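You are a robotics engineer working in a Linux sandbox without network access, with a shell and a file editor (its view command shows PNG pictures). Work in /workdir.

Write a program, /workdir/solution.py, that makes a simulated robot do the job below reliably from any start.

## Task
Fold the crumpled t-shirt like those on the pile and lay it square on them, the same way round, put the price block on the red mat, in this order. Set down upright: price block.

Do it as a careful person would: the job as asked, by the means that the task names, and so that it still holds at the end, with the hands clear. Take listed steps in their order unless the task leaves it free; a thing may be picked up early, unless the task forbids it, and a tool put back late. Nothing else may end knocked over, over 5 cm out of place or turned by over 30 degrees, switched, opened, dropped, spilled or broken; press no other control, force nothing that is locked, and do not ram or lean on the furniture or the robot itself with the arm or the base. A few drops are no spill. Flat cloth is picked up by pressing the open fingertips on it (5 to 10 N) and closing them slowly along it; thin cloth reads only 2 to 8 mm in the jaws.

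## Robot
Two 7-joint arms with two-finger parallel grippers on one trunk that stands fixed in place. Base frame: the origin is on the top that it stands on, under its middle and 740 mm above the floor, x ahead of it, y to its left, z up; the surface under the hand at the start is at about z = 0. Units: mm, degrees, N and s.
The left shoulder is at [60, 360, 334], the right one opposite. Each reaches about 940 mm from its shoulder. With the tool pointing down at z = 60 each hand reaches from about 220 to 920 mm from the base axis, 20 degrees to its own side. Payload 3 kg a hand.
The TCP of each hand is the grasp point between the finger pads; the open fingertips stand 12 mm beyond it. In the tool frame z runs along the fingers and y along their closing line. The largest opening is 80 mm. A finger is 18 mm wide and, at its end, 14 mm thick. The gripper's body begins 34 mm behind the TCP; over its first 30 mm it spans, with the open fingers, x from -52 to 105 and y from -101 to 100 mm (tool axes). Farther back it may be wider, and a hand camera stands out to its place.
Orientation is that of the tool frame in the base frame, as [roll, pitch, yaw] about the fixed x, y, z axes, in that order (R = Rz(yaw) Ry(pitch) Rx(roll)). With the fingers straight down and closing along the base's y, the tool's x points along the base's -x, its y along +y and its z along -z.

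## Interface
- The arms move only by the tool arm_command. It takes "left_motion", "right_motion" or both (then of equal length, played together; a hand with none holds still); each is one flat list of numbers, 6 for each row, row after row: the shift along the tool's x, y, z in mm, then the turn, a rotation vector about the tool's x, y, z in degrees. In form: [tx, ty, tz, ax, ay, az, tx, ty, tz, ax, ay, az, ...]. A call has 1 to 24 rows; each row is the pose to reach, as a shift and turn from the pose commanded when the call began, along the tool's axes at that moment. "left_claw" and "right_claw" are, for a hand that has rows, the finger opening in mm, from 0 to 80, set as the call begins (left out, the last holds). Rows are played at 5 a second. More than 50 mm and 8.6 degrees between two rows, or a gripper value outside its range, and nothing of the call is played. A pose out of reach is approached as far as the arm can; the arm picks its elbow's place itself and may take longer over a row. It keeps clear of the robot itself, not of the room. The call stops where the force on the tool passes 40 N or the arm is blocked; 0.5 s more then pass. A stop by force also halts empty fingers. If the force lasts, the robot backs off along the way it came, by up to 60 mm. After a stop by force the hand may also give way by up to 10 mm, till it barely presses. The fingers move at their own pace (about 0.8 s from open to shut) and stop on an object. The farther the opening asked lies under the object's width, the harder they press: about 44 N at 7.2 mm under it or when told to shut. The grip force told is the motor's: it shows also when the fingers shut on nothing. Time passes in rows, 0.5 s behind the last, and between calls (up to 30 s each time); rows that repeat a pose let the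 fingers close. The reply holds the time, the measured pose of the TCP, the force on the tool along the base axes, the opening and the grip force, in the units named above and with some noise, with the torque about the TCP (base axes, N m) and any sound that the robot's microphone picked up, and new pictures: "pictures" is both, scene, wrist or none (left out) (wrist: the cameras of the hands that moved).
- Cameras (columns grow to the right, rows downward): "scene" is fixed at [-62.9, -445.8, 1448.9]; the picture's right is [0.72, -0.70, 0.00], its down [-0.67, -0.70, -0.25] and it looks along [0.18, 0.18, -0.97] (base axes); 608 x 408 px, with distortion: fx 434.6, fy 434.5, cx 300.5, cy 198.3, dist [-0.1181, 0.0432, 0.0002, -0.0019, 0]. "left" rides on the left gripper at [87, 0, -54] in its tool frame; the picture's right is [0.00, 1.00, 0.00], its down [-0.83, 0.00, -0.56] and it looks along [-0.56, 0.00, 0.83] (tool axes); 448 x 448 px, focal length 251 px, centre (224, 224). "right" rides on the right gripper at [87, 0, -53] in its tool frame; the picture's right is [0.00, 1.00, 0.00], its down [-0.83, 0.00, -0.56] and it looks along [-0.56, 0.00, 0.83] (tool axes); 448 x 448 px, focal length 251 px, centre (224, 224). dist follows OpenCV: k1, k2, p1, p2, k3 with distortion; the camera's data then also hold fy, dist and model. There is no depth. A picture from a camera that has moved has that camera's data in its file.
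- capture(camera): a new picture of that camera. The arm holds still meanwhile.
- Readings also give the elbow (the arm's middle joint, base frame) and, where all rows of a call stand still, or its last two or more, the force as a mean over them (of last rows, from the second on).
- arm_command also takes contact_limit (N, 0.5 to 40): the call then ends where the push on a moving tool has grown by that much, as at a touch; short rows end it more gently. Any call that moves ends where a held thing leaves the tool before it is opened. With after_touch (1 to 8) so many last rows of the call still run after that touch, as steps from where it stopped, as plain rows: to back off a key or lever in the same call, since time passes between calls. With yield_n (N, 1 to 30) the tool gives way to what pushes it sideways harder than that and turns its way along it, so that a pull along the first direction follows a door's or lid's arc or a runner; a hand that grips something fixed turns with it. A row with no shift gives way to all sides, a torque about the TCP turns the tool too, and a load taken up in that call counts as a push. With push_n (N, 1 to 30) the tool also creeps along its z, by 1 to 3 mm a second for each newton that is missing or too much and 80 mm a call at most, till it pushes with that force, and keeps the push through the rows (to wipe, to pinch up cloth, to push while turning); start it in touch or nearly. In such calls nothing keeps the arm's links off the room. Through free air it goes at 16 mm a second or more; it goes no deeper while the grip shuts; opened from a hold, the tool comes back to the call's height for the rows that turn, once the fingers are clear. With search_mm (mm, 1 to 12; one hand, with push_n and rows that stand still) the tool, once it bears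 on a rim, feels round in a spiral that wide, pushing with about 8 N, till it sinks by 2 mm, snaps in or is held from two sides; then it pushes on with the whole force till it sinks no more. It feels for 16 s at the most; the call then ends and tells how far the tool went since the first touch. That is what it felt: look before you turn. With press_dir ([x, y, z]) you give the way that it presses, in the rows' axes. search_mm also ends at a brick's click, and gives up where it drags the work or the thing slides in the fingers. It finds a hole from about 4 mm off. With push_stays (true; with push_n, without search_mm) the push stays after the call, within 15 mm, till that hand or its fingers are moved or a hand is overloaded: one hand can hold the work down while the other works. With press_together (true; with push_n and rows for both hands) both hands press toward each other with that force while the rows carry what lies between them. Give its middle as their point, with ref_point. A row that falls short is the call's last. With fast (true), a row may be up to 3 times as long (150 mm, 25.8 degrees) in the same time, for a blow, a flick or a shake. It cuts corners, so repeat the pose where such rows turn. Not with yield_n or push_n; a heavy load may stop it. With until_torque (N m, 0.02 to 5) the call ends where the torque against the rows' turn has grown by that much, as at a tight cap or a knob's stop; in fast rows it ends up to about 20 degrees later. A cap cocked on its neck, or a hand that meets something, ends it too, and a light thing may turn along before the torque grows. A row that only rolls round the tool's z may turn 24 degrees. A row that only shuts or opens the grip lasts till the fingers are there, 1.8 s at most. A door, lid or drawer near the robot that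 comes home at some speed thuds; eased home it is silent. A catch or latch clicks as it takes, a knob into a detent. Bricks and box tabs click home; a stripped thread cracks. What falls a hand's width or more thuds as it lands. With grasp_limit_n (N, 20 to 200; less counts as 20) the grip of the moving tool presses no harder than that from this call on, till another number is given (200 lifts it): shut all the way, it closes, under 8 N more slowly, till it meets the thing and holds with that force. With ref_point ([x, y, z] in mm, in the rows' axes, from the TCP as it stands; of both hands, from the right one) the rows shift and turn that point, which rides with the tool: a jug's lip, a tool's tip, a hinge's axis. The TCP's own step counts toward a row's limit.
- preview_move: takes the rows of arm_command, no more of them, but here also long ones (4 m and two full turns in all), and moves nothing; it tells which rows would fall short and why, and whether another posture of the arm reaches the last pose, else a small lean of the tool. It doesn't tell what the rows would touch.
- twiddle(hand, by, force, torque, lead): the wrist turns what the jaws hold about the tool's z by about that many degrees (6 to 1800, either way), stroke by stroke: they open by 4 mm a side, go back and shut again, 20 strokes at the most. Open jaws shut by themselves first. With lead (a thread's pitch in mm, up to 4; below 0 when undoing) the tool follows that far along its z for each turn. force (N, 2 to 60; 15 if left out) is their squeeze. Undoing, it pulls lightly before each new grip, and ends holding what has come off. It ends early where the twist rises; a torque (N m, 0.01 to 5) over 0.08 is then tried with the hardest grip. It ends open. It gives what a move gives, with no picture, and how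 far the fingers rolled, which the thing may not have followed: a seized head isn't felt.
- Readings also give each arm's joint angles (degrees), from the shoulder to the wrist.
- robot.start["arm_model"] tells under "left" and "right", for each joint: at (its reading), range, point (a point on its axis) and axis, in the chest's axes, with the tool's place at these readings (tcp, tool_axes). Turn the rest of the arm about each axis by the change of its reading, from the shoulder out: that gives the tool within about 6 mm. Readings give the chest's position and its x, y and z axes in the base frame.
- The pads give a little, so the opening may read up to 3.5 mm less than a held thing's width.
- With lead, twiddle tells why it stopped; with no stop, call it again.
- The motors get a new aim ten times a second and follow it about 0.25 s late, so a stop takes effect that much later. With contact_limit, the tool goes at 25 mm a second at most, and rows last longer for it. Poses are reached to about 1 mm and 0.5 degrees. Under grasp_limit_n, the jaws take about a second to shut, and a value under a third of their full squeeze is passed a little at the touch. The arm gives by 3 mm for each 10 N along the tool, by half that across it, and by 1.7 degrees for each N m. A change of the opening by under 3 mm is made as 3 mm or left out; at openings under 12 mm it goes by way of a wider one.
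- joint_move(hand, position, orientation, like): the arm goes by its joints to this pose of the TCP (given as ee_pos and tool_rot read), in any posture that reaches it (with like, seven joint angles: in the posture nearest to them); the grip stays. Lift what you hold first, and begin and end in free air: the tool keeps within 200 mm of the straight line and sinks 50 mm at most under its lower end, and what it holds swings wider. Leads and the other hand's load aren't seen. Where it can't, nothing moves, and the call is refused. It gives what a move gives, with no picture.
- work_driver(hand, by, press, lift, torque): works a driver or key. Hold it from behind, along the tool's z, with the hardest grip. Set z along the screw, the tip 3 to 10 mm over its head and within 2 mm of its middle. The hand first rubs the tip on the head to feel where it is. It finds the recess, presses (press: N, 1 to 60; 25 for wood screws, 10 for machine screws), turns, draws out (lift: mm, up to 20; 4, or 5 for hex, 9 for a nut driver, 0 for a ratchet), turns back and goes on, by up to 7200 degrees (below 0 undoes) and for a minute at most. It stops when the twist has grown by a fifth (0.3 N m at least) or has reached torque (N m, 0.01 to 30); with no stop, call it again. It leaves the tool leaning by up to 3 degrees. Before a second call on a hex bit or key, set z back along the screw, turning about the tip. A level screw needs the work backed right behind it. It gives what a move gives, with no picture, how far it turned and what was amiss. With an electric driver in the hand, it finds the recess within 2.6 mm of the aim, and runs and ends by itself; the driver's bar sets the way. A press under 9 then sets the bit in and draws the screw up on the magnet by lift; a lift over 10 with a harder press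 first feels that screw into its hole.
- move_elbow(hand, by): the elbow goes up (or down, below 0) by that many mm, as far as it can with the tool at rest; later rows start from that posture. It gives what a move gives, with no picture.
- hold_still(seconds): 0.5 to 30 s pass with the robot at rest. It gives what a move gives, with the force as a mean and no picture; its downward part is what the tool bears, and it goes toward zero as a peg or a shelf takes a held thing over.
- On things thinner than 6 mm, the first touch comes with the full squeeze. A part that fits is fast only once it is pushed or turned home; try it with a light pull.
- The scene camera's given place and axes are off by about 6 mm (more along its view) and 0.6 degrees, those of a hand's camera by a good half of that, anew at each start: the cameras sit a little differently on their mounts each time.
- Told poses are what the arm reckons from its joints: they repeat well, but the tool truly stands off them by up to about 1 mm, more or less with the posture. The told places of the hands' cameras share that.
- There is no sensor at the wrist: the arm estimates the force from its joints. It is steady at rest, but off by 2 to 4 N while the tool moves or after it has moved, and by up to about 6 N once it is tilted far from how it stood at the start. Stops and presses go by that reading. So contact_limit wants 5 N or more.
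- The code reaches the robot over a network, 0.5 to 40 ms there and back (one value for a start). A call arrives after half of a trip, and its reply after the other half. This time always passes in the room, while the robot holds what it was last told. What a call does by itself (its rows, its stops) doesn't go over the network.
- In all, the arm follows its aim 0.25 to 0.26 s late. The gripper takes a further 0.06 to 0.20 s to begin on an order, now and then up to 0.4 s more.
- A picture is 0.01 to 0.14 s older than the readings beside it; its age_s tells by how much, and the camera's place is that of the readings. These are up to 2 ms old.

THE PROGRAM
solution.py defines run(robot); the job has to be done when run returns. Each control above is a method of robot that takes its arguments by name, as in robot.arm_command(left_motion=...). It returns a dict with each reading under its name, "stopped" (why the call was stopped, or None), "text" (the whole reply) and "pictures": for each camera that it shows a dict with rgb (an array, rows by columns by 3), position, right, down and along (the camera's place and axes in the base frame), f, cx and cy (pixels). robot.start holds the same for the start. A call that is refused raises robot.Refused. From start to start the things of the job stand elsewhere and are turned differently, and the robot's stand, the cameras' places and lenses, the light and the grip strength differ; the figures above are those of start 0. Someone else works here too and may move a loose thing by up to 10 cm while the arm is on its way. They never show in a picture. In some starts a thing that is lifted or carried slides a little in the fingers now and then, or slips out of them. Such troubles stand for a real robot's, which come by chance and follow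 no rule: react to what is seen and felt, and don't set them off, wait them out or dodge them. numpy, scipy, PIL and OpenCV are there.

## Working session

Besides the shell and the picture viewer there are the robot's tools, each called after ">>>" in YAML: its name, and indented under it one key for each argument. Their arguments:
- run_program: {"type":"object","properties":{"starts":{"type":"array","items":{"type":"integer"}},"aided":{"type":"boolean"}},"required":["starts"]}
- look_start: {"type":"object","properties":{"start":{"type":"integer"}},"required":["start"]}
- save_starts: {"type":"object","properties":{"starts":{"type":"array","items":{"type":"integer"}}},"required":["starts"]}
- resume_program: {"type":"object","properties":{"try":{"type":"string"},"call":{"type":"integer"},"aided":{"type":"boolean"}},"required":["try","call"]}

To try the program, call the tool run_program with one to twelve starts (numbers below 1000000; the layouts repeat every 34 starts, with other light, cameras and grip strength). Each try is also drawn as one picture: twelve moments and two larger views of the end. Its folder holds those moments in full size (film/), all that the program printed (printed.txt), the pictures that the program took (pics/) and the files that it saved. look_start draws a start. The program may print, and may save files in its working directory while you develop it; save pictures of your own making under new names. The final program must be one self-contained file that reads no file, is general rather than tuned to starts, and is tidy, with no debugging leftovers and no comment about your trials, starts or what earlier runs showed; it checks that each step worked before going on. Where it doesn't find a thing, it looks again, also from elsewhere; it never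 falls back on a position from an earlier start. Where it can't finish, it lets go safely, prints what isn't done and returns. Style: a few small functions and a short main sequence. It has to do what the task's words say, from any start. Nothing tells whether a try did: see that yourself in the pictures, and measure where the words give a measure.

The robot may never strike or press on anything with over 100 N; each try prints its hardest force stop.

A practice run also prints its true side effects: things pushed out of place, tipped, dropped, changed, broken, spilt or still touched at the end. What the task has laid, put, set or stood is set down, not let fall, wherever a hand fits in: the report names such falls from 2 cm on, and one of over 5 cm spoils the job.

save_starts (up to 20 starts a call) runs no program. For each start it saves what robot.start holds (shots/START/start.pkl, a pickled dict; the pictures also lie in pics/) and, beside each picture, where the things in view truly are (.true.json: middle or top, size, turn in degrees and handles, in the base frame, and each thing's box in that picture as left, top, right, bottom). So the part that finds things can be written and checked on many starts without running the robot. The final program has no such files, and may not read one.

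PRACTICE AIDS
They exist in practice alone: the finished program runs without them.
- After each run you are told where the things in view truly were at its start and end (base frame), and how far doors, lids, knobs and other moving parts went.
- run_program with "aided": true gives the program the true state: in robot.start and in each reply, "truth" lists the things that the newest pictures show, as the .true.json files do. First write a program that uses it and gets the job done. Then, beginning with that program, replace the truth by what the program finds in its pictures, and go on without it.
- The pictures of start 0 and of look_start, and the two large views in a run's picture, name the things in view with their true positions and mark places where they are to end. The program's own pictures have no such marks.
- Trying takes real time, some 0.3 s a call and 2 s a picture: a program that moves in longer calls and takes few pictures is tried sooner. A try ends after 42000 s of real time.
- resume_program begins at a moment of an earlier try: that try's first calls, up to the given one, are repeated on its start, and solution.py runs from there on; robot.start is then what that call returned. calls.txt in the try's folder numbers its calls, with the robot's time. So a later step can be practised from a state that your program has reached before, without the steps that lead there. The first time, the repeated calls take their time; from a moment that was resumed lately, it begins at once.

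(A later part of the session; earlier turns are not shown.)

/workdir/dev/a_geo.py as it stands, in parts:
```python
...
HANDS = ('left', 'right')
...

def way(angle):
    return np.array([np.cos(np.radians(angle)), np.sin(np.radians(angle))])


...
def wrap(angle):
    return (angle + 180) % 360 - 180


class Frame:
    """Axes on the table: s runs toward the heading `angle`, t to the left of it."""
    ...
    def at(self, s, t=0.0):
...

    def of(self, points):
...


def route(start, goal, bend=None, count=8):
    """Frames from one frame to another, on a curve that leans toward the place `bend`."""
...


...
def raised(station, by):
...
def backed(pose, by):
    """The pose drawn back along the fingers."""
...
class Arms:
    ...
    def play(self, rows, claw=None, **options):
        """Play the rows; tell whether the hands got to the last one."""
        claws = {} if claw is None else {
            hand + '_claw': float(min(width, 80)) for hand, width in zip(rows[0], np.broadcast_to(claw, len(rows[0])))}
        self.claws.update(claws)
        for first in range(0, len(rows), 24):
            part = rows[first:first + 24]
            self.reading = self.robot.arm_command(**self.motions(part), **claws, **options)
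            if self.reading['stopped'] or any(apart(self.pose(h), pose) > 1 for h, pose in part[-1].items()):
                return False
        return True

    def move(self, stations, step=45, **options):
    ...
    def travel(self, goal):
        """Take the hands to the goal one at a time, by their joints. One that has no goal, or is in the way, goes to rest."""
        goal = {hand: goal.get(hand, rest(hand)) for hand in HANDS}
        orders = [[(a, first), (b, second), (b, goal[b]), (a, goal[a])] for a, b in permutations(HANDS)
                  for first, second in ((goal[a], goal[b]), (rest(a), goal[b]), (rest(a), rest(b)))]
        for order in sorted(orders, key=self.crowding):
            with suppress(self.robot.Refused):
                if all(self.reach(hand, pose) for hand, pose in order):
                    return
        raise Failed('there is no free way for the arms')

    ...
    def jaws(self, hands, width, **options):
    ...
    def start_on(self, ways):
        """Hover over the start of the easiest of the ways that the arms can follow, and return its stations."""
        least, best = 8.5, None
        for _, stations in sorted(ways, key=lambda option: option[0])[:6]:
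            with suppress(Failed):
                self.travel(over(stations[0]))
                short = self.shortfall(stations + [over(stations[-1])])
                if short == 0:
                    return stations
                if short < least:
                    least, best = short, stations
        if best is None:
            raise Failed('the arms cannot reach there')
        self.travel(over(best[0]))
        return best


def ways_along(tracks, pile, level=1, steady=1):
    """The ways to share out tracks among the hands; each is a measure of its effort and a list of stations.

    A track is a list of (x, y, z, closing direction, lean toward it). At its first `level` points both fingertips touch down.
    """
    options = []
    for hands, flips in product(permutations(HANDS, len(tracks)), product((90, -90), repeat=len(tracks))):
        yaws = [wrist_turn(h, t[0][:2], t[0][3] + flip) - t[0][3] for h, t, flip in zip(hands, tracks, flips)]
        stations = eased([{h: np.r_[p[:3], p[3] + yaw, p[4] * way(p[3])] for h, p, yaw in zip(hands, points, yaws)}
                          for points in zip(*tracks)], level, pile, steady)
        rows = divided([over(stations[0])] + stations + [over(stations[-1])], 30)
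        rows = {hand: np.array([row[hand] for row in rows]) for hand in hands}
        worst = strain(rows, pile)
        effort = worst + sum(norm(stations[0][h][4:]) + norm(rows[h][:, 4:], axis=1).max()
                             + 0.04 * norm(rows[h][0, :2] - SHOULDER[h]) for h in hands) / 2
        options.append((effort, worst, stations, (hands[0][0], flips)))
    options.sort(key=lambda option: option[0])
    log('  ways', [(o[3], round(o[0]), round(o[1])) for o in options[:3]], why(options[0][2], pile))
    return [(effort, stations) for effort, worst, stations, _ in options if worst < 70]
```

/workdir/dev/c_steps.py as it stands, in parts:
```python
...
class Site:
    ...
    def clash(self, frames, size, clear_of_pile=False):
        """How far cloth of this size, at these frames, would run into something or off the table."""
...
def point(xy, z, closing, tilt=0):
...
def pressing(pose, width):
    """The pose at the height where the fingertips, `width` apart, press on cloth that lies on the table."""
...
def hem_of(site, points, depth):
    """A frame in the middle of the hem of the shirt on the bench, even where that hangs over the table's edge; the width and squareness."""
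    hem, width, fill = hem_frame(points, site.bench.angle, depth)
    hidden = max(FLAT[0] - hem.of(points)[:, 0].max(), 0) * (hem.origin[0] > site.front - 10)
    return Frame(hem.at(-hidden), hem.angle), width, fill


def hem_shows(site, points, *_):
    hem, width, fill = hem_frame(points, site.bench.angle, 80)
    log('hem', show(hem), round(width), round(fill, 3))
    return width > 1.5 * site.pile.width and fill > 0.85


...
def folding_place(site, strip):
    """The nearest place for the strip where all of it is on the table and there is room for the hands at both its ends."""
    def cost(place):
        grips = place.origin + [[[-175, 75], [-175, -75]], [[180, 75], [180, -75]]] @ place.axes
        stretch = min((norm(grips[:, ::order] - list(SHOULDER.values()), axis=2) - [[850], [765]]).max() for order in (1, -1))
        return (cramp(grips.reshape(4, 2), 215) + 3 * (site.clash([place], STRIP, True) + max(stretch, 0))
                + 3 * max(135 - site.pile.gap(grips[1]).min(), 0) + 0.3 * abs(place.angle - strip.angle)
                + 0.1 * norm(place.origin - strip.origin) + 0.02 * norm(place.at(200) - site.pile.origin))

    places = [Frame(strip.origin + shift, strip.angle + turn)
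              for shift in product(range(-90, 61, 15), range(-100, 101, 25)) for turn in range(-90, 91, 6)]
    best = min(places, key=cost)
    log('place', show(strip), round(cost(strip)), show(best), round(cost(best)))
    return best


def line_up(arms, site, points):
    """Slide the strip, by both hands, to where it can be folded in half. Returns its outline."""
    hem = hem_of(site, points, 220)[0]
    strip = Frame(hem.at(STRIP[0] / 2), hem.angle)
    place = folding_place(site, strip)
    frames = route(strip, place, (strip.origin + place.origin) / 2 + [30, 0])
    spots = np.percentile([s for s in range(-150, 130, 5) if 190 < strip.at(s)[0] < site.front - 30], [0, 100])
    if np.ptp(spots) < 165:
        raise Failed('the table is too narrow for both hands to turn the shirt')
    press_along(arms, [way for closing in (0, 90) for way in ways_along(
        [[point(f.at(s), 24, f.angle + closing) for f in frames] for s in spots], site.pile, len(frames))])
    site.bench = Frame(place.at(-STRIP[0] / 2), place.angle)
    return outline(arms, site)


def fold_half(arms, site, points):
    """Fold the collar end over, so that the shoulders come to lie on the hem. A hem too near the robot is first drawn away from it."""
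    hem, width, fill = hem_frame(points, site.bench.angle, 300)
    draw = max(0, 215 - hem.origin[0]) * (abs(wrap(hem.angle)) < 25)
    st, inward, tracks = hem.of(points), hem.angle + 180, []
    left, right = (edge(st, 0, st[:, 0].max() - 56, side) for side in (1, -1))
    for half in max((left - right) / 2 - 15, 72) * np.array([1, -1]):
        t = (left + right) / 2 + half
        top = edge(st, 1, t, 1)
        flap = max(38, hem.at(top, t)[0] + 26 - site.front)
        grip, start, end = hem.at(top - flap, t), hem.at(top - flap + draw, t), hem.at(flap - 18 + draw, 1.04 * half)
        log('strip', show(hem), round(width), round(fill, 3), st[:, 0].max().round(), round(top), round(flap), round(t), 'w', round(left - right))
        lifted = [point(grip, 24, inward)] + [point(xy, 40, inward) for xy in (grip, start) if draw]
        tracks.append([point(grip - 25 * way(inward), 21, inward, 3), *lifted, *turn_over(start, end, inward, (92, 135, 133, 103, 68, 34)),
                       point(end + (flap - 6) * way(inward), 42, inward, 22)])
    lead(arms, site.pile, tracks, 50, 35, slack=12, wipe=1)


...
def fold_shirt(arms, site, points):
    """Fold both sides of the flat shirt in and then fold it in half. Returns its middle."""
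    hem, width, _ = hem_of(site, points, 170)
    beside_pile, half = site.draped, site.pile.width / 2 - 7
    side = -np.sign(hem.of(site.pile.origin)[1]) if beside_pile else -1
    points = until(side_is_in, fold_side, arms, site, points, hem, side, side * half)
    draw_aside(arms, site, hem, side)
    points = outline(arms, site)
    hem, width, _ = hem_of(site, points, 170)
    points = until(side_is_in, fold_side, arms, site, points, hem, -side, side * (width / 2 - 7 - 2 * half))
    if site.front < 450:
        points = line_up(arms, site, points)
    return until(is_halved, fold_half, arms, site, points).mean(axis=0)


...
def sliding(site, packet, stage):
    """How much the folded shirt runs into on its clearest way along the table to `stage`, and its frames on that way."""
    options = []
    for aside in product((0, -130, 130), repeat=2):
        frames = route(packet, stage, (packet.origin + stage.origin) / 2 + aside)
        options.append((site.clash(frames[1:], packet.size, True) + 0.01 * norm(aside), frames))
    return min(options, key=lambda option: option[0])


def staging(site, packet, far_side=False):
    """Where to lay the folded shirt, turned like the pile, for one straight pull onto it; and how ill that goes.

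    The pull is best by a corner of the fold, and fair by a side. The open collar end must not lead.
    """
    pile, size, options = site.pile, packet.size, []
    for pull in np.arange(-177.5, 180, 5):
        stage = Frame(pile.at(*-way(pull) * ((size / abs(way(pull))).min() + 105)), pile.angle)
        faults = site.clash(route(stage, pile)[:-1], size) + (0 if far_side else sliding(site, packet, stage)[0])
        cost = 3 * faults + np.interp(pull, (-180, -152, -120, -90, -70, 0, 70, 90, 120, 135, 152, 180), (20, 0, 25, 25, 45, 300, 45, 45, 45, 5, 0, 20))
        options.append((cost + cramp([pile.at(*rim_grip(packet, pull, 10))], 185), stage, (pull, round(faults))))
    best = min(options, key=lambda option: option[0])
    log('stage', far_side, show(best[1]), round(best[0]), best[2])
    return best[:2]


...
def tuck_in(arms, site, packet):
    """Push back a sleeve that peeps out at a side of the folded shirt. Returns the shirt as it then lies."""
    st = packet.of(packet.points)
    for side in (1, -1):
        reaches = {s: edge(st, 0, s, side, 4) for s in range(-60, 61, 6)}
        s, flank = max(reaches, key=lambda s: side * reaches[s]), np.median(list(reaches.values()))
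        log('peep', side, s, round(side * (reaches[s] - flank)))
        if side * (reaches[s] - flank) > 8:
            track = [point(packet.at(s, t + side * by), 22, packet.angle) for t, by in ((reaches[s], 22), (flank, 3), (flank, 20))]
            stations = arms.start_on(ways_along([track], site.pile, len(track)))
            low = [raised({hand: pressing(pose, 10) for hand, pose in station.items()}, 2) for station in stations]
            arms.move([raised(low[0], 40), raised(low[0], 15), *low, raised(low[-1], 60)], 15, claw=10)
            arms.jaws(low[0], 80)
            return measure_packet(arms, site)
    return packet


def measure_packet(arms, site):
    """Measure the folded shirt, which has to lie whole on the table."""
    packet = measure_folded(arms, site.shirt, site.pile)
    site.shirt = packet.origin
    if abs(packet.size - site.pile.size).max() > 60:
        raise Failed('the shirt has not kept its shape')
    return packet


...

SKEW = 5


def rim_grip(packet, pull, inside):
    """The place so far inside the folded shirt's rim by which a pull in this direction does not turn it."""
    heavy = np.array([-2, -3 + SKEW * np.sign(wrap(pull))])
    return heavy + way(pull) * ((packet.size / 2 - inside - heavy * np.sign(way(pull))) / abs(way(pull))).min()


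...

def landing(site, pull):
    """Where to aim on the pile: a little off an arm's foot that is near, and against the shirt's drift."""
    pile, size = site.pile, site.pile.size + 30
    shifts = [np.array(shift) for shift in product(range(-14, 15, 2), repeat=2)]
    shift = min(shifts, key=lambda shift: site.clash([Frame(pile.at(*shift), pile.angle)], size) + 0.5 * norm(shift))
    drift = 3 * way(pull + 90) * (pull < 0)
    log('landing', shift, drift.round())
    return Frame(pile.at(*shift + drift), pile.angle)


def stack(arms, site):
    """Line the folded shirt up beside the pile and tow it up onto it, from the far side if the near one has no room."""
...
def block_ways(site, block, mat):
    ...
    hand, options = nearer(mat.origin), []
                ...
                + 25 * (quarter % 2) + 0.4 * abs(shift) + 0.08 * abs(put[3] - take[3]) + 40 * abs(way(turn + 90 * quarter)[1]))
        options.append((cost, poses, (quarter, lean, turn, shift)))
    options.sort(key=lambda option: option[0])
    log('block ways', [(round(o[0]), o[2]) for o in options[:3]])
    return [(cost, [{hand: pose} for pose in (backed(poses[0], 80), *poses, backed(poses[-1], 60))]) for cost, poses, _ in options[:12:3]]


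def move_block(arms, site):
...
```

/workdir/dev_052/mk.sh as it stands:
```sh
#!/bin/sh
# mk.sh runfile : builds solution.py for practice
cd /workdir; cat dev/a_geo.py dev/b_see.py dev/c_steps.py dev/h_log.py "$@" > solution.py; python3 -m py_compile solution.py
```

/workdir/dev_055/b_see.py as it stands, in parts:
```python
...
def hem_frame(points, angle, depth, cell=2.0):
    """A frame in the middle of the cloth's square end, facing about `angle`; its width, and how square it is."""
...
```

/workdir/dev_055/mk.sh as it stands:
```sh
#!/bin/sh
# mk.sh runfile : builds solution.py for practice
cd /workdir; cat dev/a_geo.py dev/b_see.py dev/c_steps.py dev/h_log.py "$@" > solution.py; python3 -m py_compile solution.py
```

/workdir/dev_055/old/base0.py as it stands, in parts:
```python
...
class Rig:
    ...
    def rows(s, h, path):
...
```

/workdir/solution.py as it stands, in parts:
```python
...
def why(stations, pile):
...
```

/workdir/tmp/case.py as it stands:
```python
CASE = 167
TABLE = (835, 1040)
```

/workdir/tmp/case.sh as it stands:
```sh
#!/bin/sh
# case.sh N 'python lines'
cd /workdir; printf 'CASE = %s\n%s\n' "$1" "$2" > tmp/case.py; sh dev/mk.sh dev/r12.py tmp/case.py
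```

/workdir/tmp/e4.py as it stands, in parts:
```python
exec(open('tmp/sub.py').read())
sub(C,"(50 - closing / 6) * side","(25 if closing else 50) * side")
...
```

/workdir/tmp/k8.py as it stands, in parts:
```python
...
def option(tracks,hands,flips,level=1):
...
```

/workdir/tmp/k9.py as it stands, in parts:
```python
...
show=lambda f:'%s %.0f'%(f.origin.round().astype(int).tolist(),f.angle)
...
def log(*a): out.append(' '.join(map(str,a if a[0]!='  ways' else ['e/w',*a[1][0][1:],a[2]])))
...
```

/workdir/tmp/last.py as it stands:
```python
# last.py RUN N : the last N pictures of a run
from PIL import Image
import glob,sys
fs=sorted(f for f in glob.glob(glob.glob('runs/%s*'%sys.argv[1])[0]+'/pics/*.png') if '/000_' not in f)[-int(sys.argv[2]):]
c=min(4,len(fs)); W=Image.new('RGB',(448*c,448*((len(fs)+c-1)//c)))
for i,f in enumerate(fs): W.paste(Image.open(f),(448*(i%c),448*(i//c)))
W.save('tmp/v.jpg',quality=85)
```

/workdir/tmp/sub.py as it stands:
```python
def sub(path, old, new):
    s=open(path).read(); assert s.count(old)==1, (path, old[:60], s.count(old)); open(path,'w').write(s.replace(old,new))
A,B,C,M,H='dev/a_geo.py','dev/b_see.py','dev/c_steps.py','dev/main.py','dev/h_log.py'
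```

View /workdir/tmp/v.jpg

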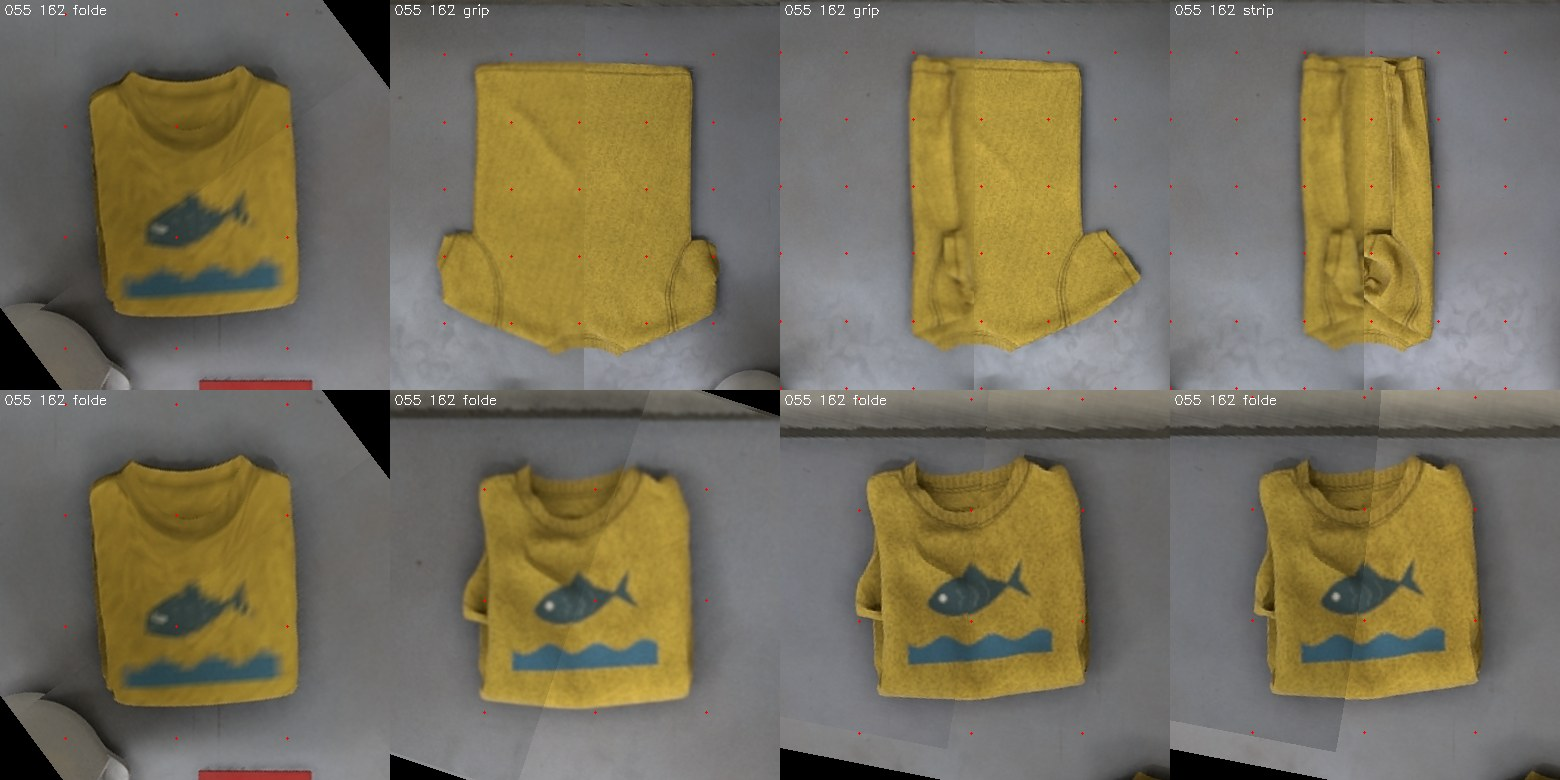

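```bash
cd /workdir; cat tmp/tk2.py | head -30; python3 tmp/tk2.py 052 053 054 055 2>&1 | cut -c1-120 | tail -52
```

```text
exec(open('tmp/t1.py').read().split("if __name__")[0])
import re
for d in [d for r in sys.argv[1:] for d in sorted(glob.glob(f'runs/{r}*'))]:
    L=open(d+'/log.txt').read().split('\n'); fs=sorted(f for f in glob.glob(d+'/pics/*.png') if '/000_' not in f); k=0; F=[]; sel=[]
    for l in L:
        if re.match(r'\d+ shot',l): k+=1
        m=re.match(r'folded \[ *(-?\d+)\. +(-?\d+)\.\] (-?[\d.]+) (\d+)x(\d+) top (\d+)',l)
        if m: F.append((k,list(map(float,m.groups()))))
        if l.startswith('landing'): sel.append(F[-1])
    for k0,v in sel:
        P=[load(f) for f in fs[k0-2:k0]]; pl=Plan(P,np.array(v[:2]),170,z=v[5]-8); pk=Frame(v[:2],v[2])
        st=pk.of(pl.xy[pl.nearest(pl.cloth()&(abs(pk.of(pl.xy))<np.array(v[3:5])/2+6).all(2),pk.origin,15000)]); o=[]
        for side in (1,-1):
            r={s:edge(st,0,s,side,4) for s in range(-60,61,6)}; s=max(r,key=lambda s:side*r[s]); o.append((s,round(side*(r[s]-np.median(list(r.values()))))))
        if max(x[1] for x in o)>7: print(d[5:].replace('_start',' '),o,end='; ')
052 111 [(-24, 9), (60, 1)]; 052 119 [(-30, 8), (-24, 2)]; 052 133 [(-12, 9), (-24, 1)]; 054 148 [(6, 16), (18, 1)]; 055
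```

```bash
cd /workdir; python3 - <<'E'
exec(open('tmp/sub.py').read())
sub('dev/r12.py',"         167:","         162: ((239, -517), 3.0, (228, 186), 30, (537, -301), 677, (76, -754), {'left': [-1.1, 1.8, -0.7], 'right': [-1.5, -1.3, -4.1]}),\n         167:")
sub(C,"(flank, 3), (flank, 20))","(flank, TUCK[0]), (flank, 20))")
sub(C,"in station.items()}, 2) for station in stations]","in station.items()}, TUCK[1]) for station in stations]")
sub(C,"SKEW = 5\n","SKEW = 5\nTUCK = (-10, 2)\n")
E
sh tmp/case.sh 162 'TUCK = (-12, 8)
def stack(arms, site): tuck_in(arms, site, measure_packet(arms, site))
def lies_square(*a): pass'
```

```text
(no output)
```

>>> resume_program:
  try: "055_start162"
  call: 139
  aided: true

```text
start 162: the program ran to its end; ended at 270 s after 12 calls; force stops 0; side effects: none; picture: runs/061_start162/film.png
truly, at the start (base frame, mm): yellow t-shirt middle [209.0, -124.0, 28.0], its own corners (two of the hem, then the upper outer ends) [[144.0, -123.0, 2.0], [195.0, -199.0, 2.0], [231.0, -218.0, 1.0], [145.0, -56.0, 1.0]], the middle of its top edge [311.0, -117.0, 2.0], 20% lying open; price block middle [78.0, -752.0, 17.0], turned -153.0 degrees; red mat top [25.0, -575.0, 3.0], turned -90.0 degrees; folded yellow t-shirt middle [242.0, -518.0, 31.0], turned -87.0 degrees; folded yellow t-shirt middle [253.0, -512.0, 10.0], turned -89.0 degrees
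truly, at the end (base frame, mm): yellow t-shirt middle [530.0, -306.0, 13.0], its own corners (two of the hem, then the upper outer ends) [[613.0, -268.0, 10.0], [611.0, -341.0, 8.0], [546.0, -285.0, 12.0], [519.0, -217.0, 6.0]], the middle of its top edge [644.0, -295.0, 2.0], 29% lying open; price block middle [78.0, -752.0, 17.0], turned -153.0 degrees; red mat top [25.0, -575.0, 3.0], turned -90.0 degrees
```

```bash
cd /workdir; N=60 W=150 sh tmp/lg.sh 061 162; python3 tmp/last.py 061 4
```

```text
== 162
trueblock (78.0, -752.0, -63.0)
folded [ 239. -517.] 3.0 228x186 top 30
folded [ 537. -301.] 3.5 223x212 top 22
peep 1 -18 14
truepile (242.0, -518.0, 3.0)
folded [ 538. -310.] 4.2 227x197 top 21
```

View /workdir/tmp/v.jpg

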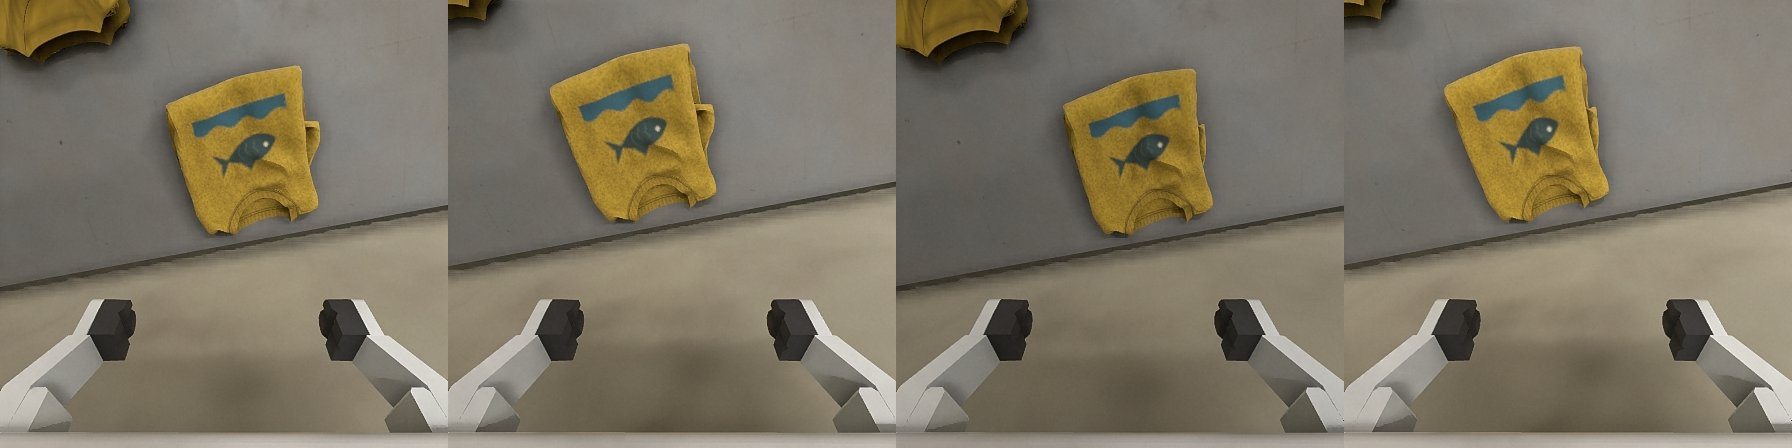

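```bash
cd /workdir; ls -d runs/*_start{20,54,88,122,156} runs/*_start{27,61,95,129,163} 2>/dev/null; r=$(ls -d runs/*_start{20,54,88,122,156} 2>/dev/null | sort | tail -1); echo $r; N=3 W=170 sh tmp/lg.sh $(basename $r | cut -c1-3) ${r##*start} | tail -30; cat $r/printed.txt;  python3 tmp/flat.py '^flat|^  grip|^strip|^place' 1.1 6 $(basename $r) 053_start129
```

```text
runs/028_start20
runs/028_start27
runs/042_start27
runs/043_start27
runs/045_start27
runs/046_start61
runs/049_start95
runs/050_start129
runs/053_start122
runs/053_start129
runs/054_start156
runs/054_start156
hem [174. -17.] 2.5 323 0.971
 ['left SHORT row 5 (row 5: joint 1, 4 at its end; short by 4.0 mm and 0.0 degrees)']
 ['left SHORT row 1 (row 1: joint 1, 4 at its end; short by 3.0 mm and 0.0 degrees)', 'right SHORT row 1 (row 1: joint 4 at its end; short by 5.0 mm and 0.0 degr
flat [66. 4.] 1.0 332 0.987 326.0
 grip 42 -141 -86 43
 grip 266 -162 -86 38
FAILED fold_side it is not in the jaws
NOT DONE fold_side
 grip 42 -112 -86 14
 grip 266 -158 -86 33
aside [ 68. -116.] 1.0 [130. 260.]
 grip 42 118 37 69
 grip 260 122 37 47
106 arm 4 t=208.7 STOP row 4 (left hand): force passed its limit at 54 N (the readings are fr l(125 39 15) F5 o0.0 j18,-8,161,-45 r(344 37 16) F2 o3.4 j29,12,134,1
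FAILED fold_side it is not in the jaws
NOT DONE fold_side
 grip 42 90 37 41
 grip 260 94 37 19
place [ 286. -125.] -0.5 492 [286. -25.] 89.5 46
143 arm 10 push_n t=286.8 STOP row 5 (right hand): the arm was blocked (forearm on the other arm); th l(334 -40 18) F2 o79.9 j31,29,138,16 r(212 -165 18) F4 o79.6 j-44,11
 ['the left forearm leant on something, up to 34 N', 'hardest press of base, trunk or arm so far: 38 N']
 ['hardest press of base, trunk or arm so far: 38 N']
145 arm 3 t=288.3 STOP row 1 (left hand): the arm was blocked (arm near the other arm); the c l(335 -39 18) F-1 o79.9 j31,29,138,16 r(212 -165 18) F3 o79.9 j-43,115,161,7
 ['hardest press of base, trunk or arm so far: 38 N']
146 joi 0 r t=289.1 stopped (left hand): the arm was blocked (arm near the other arm); the comm l(334 -39 18) F-1 o79.9 j31,29,138,16 r(211 -165 19) F2 o79.9 j-43,115,161
 ['hardest press of base, trunk or arm so far: 38 N']
147 joi 0 r t=291.2 stopped (left hand): the arm was blocked (arm near the other arm); the comm l(334 -39 18) F-1 o79.9 j31,29,138,16 r(288 -277 76) F1 o79.9 j-51,103,168
 ['hardest press of base, trunk or arm so far: 38 N']
 ['hardest press of base, trunk or arm so far: 38 N']
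 ['hardest press of base, trunk or arm so far: 38 N']
Stopped, because an arm did not get there: stopped in row 5 (right hand): the arm was blocked (forearm on the other arm); the commanded pose is now the measured one. Not done: fold the shirt; lay it square on the pile; put the price block on the red mat.
```

View /workdir/tmp/v.jpg

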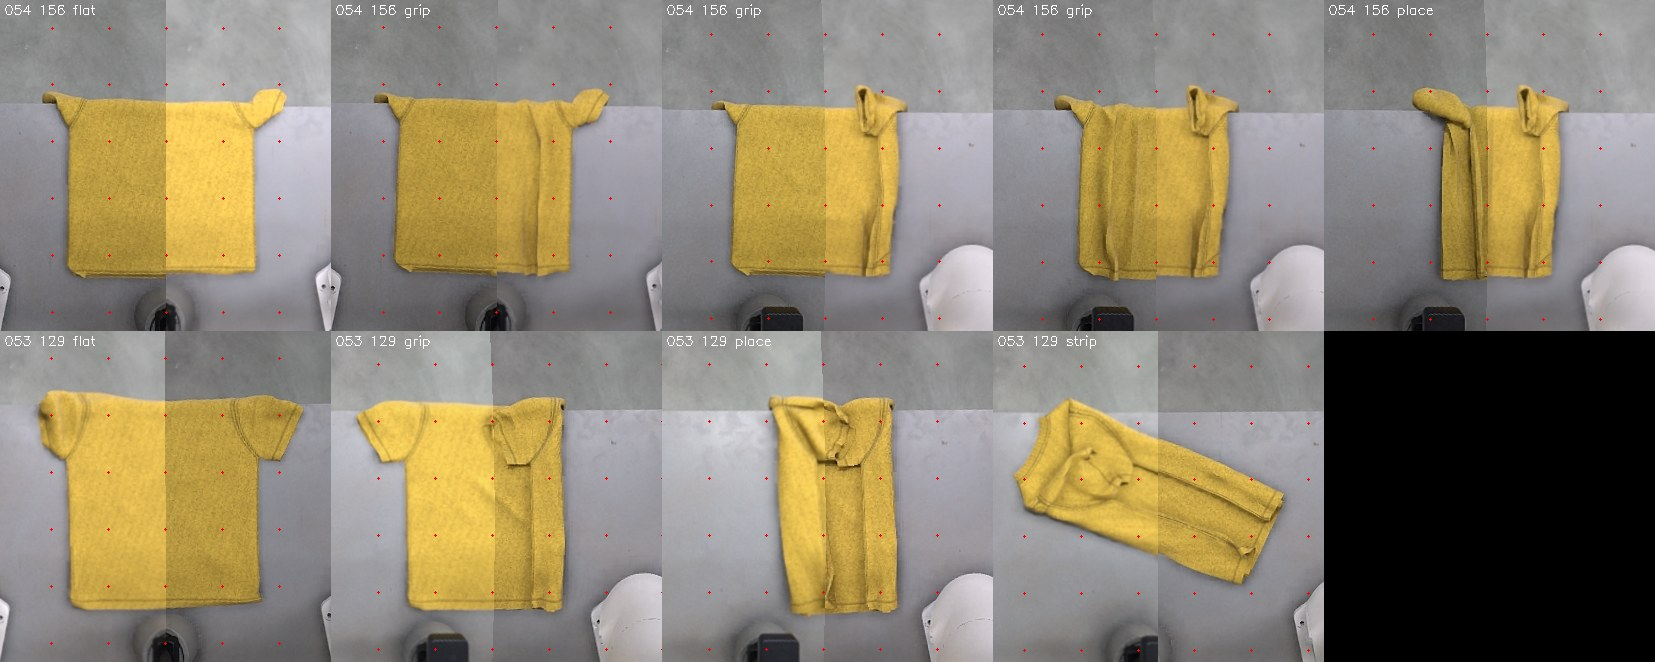

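```bash
cd /workdir; python3 tmp/land.py 052 053 054 055 2>&1 | cut -c1-170 | grep -v "aim \['0', '0'\]" | awk '{l=$2%34; print "L" l, $0}' | sed -E 's/prt.*aim/aim/; s/pile.*//'; python3 -m pyflakes --version 2>&1 | head -1; python3 -c "import pylint" 2>&1 | tail -1
```

```text
L2 052 104 137 [-73.  62.] 6  218x188 pre   3 aim ['0', '-2'] -> ang   4 c [-16   5] sq [ 6 10] [213 193] 
L5 052 107 -83 [ -1. -53.] 6  208x194 pre   0 aim ['-2', '-2'] -> ang   0 c [  0 -15] sq [-5 -8] [194 181] 
L24 052 58 137 [-77.  64.] 6  232x192 pre   1 aim ['4', '-12'] -> ang   6 c [ 7 -1] sq [ 5 -6] [214 193] 
L33 053 135 -87 [ -4. -56.] 6  222x200 pre   0 aim ['-10', '0'] -> ang   3 c [-8 -1] sq [-16   2] [202 193] 
L6 053 142 -152 [-76. -37.]   216x207 pre  -1 aim ['14', '-14'] -> ang   2 c [  4 -10] sq [ 7 -4] [206 199] 
L2 054 138 132 [-66.  64.] 6  225x193 pre   6 aim ['0', '-2'] -> ang   8 c [-3  8] sq [10  8] [212 210] 
L5 054 141 -85 [  2. -54.] 6  235x196 pre   2 aim ['-2', '-2'] -> ang   0 c [ 0 -9] sq [-3  3] [208 194] 
L19 055 155 -107 [-15. -51.]   214x191 pre   1 aim ['4', '4'] -> ang   1 c [ 2 -3] sq [ 2 -2] [195 187] 
L24 055 160 137 [-83.  68.] 6  238x200 pre   2 aim ['4', '-14'] -> ang  -5 c [-22 -26] sq [ -8 -21] [223 190] 
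L26 055 162 -147 [-80. -58.]   225x209 pre   1 aim ['10', '-10'] -> ang   0 c [  4 -14] sq [ 3 -6] [212 201] 
L11 055 181 -142 [-75. -65.]   214x196 pre   0 aim ['4', '-2'] -> ang   0 c [0 2] sq [1 5] [204 192] 
python3.13: No module named pyflakes
ModuleNotFoundError: No module named 'pylint'
```

```bash
cd /workdir; python3 - <<'E'
exec(open('tmp/sub.py').read())
sub(C,"SKEW = 5\nTUCK = (-10, 2)\n\n\n","")
sub(C,"    heavy = np.array([-2, -3 + SKEW * np.sign(wrap(pull))])\n    return heavy + way(pull) * ((packet.size / 2 - inside - heavy * np.sign(way(pull))) / abs(way(pull))).min()",
"    drag = np.array([-2, 5 * np.sign(pull) - 3])       # where its drag acts, from its middle\n    return drag + way(pull) * ((packet.size / 2 - inside - drag * np.sign(way(pull))) / abs(way(pull))).min()")
s=open(C).read(); i=s.index("        if side * (reaches[s] - flank) > 8:"); j=s.index("def measure_packet")
s=s[:i]+'''        track = [point(packet.at(s, t + side * by), 28, packet.angle) for t, by in ((reaches[s], 22), (flank, -12), (flank, 20))]
        if side * (reaches[s] - flank) > 8 and (ways := ways_along([track], site.pile, len(track))):
            low = [raised({hand: pressing(pose, 10) for hand, pose in station.items()}, 8) for station in arms.start_on(ways)]
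            arms.move([raised(low[0], 35), raised(low[0], 12), *low, raised(low[-1], 60)], 15, claw=10)
            arms.jaws(low[0], 80)
            return measure_packet(arms, site)
    return packet


'''+s[j:]
i=s.index("def landing("); j=s.index("def stack(")
s=s[:i]+'''def landing(site, pull):
    """Where to aim on the pile: a little off an arm's foot that is near, and against the shirt's drift."""
    pile = site.pile
    shift = min(product(range(-8, 9, 2), repeat=2),
                key=lambda shift: site.clash([Frame(pile.at(*shift), pile.angle)], pile.size + 24) + 0.5 * norm(shift))
    log('landing', np.array(shift))
    return Frame(pile.at(*shift + 3 * (pull < 0) * way(pull + 90)), pile.angle)


'''+s[j:]
open(C,'w').write(s)
sub(C,"185), stage, (pull, round(faults))))","185), stage))")
sub(C,"""    best = min(options, key=lambda option: option[0])
    log('stage', far_side, show(best[1]), round(best[0]), best[2])
    return best[:2]""","""    log('stage', far_side, *[(round(c), show(f)) for c, f in [min(options, key=first)]])
    return min(options, key=first)""")
sub(C,"""    best = min(options, key=lambda option: option[0])
    log('cross', round(best[0]), show(best[1]), show(best[2]), *best[3:])
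    return best[1:]""","""    log('cross', *[(round(c), show(a), show(b), d.round(), p) for c, a, b, d, p in [min(options, key=first)]])
    return min(options, key=first)[1:]""")
sub(C,"    return min(options, key=lambda option: option[0])\n\n\ndef staging","    return min(options, key=first)\n\n\ndef staging")
sub(C,"""poses, (quarter, lean, turn, shift)))
    options.sort(key=lambda option: option[0])
    log('block ways', [(round(o[0]), o[2]) for o in options[:3]])
    return [(cost, [{hand: pose} for pose in (backed(poses[0], 80), *poses, backed(poses[-1], 60))]) for cost, poses, _ in options[:12:3]]""",
"""poses))
    return [(cost, [{hand: pose} for pose in (backed(poses[0], 80), *poses, backed(poses[-1], 60))])
            for cost, poses in sorted(options, key=first)[:12:3]]""")
sub(C,"""    best = min(places, key=cost)
    log('place', show(strip), round(cost(strip)), show(best), round(cost(best)))
    return best""","""    return min(places, key=cost)""")
sub(C,"    frames = route(strip, place, (strip","    log('place', show(strip), show(place))\n    frames = route(strip, place, (strip")
sub(C,"hem, width, fill = hem_frame(points, site.bench.angle, 300)","hem = hem_frame(points, site.bench.angle, 300)[0]")
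sub(C,"log('strip', show(hem), round(width), round(fill, 3), st","log('strip', show(hem), st")
sub(C,"""    hem, width, fill = hem_frame(points, site.bench.angle, 80)
    log('hem', show(hem), round(width), round(fill, 3))""","""    _, width, fill = hem_frame(points, site.bench.angle, 80)
    log('hem', round(width), round(fill, 3))""")
sub(C,"hem, width, _ = hem_of(site, points, 170)\n    beside_pile, half = site.draped, site.pile.width / 2 - 7\n    side = -np.sign(hem.of(site.pile.origin)[1]) if beside_pile else -1",
"hem, half = hem_of(site, points, 170)[0], site.pile.width / 2 - 7\n    side = -np.sign(hem.of(site.pile.origin)[1]) if site.draped else -1")
sub(C,"""    hem, width, fill = hem_frame(points, site.bench.angle, depth)
    hidden""","""    hem, width, _ = hem_frame(points, site.bench.angle, depth)
    hidden""")
sub(C,"hem.angle), width, fill\n","hem.angle), width\n")
sub(C,"even where that hangs over the table's edge; the width and squareness.","even where that hangs over the table's edge, and the width.")
sub(C,"hem, width, _ = hem_of(site, points, 170)\n    points = until","hem, width = hem_of(site, points, 170)\n    points = until")
sub(A,"def way(angle):","def first(option):\n    return option[0]\n\n\ndef way(angle):")
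sub(A,"sorted(ways, key=lambda option: option[0])","sorted(ways, key=first)")
sub(A,"""        options.append((effort, worst, stations, (hands[0][0], flips)))
    options.sort(key=lambda option: option[0])
    log('  ways', [(o[3], round(o[0]), round(o[1])) for o in options[:3]], why(options[0][2], pile))
    return [(effort, stations) for effort, worst, stations, _ in options if worst < 70]""",
"""        options.append((effort, worst, stations))
    log('  ways', [(list(o[2][0])[0][0], round(o[0]), round(o[1])) for o in sorted(options, key=first)[:3]], why(min(options, key=first)[2], pile))
    return [(effort, stations) for effort, worst, stations in options if worst < 70]""")
sub(A,"""        for first in range(0, len(rows), 24):
            part = rows[first:first + 24]""","""        for start in range(0, len(rows), 24):
            part = rows[start:start + 24]""")
sub(A,"""[[(a, first), (b, second), (b, goal[b]), (a, goal[a])] for a, b in permutations(HANDS)
                  for first, second in""","""[[(a, a_to), (b, b_to), (b, goal[b]), (a, goal[a])] for a, b in permutations(HANDS)
                  for a_to, b_to in""")
E
grep -n "first" dev/a_geo.py dev/b_see.py dev/c_steps.py | grep -v '"""\|key=first\|#' ; cat dev/main.py | head -3
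cat > dev/final.py <<'E'
# builds the clean file
import re, sys
src=''.join(open('/workdir/dev/%s.py'%f).read() for f in ('a_geo','b_see','c_steps'))+'\n\n'+open('/workdir/dev/main.py').read().lstrip('\n')
src=''.join(l for l in src.splitlines(True) if not re.match(r'\s*(log\(|robot = Spy)',l))
src=re.sub(r'\n{4,}','\n\n\n',src).rstrip('\n')+'\n'
assert not re.search(r'\b(log|show|why|Spy)\(',src.replace('np.log(',''))
open(sys.argv[1] if len(sys.argv)>1 else '/workdir/solution.py','w').write(src); compile(src,'s','exec'); print(len(src.splitlines()),'lines')
E
python3 dev/final.py tmp/clean.py; sh dev/mk.sh dev/main.py; python3 tmp/k9.py ofslht 0 2 9 2>&1 | tail -8 | cut -c1-170
```

```text
dev/a_geo.py:49:def first(option):
dev/a_geo.py:166:    At the first `level` stations no lean along a closing line is added, so that both fingertips still reach the table.
dev/a_geo.py:375:    A track is a list of (x, y, z, closing direction, lean toward it). At its first `level` points both fingertips touch down.


def run(robot):
1185 lines
0 side1  grip 42 -139 -86 41 |  grip 326 -173 -86 49 | e/w 23 1 | lean 1 j2 -6 gap 359
0 line aside [594, 12] 180 [ 60. 370.] | e/w 22 1 | lean 15 j2 3 gap 295 | e/w 20 0 | lean 3 j2 -3 gap 220
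0 side2  grip 42 137 86 39 |  grip 332 227 86 95 | e/w 33 2 | lean 20 j2 -7 gap 68
Traceback (most recent call last):
  File "/workdir/tmp/k9.py", line 52, in <module>
    site.heavy=HEAVY
               ^^^^^
NameError: name 'HEAVY' is not defined
```

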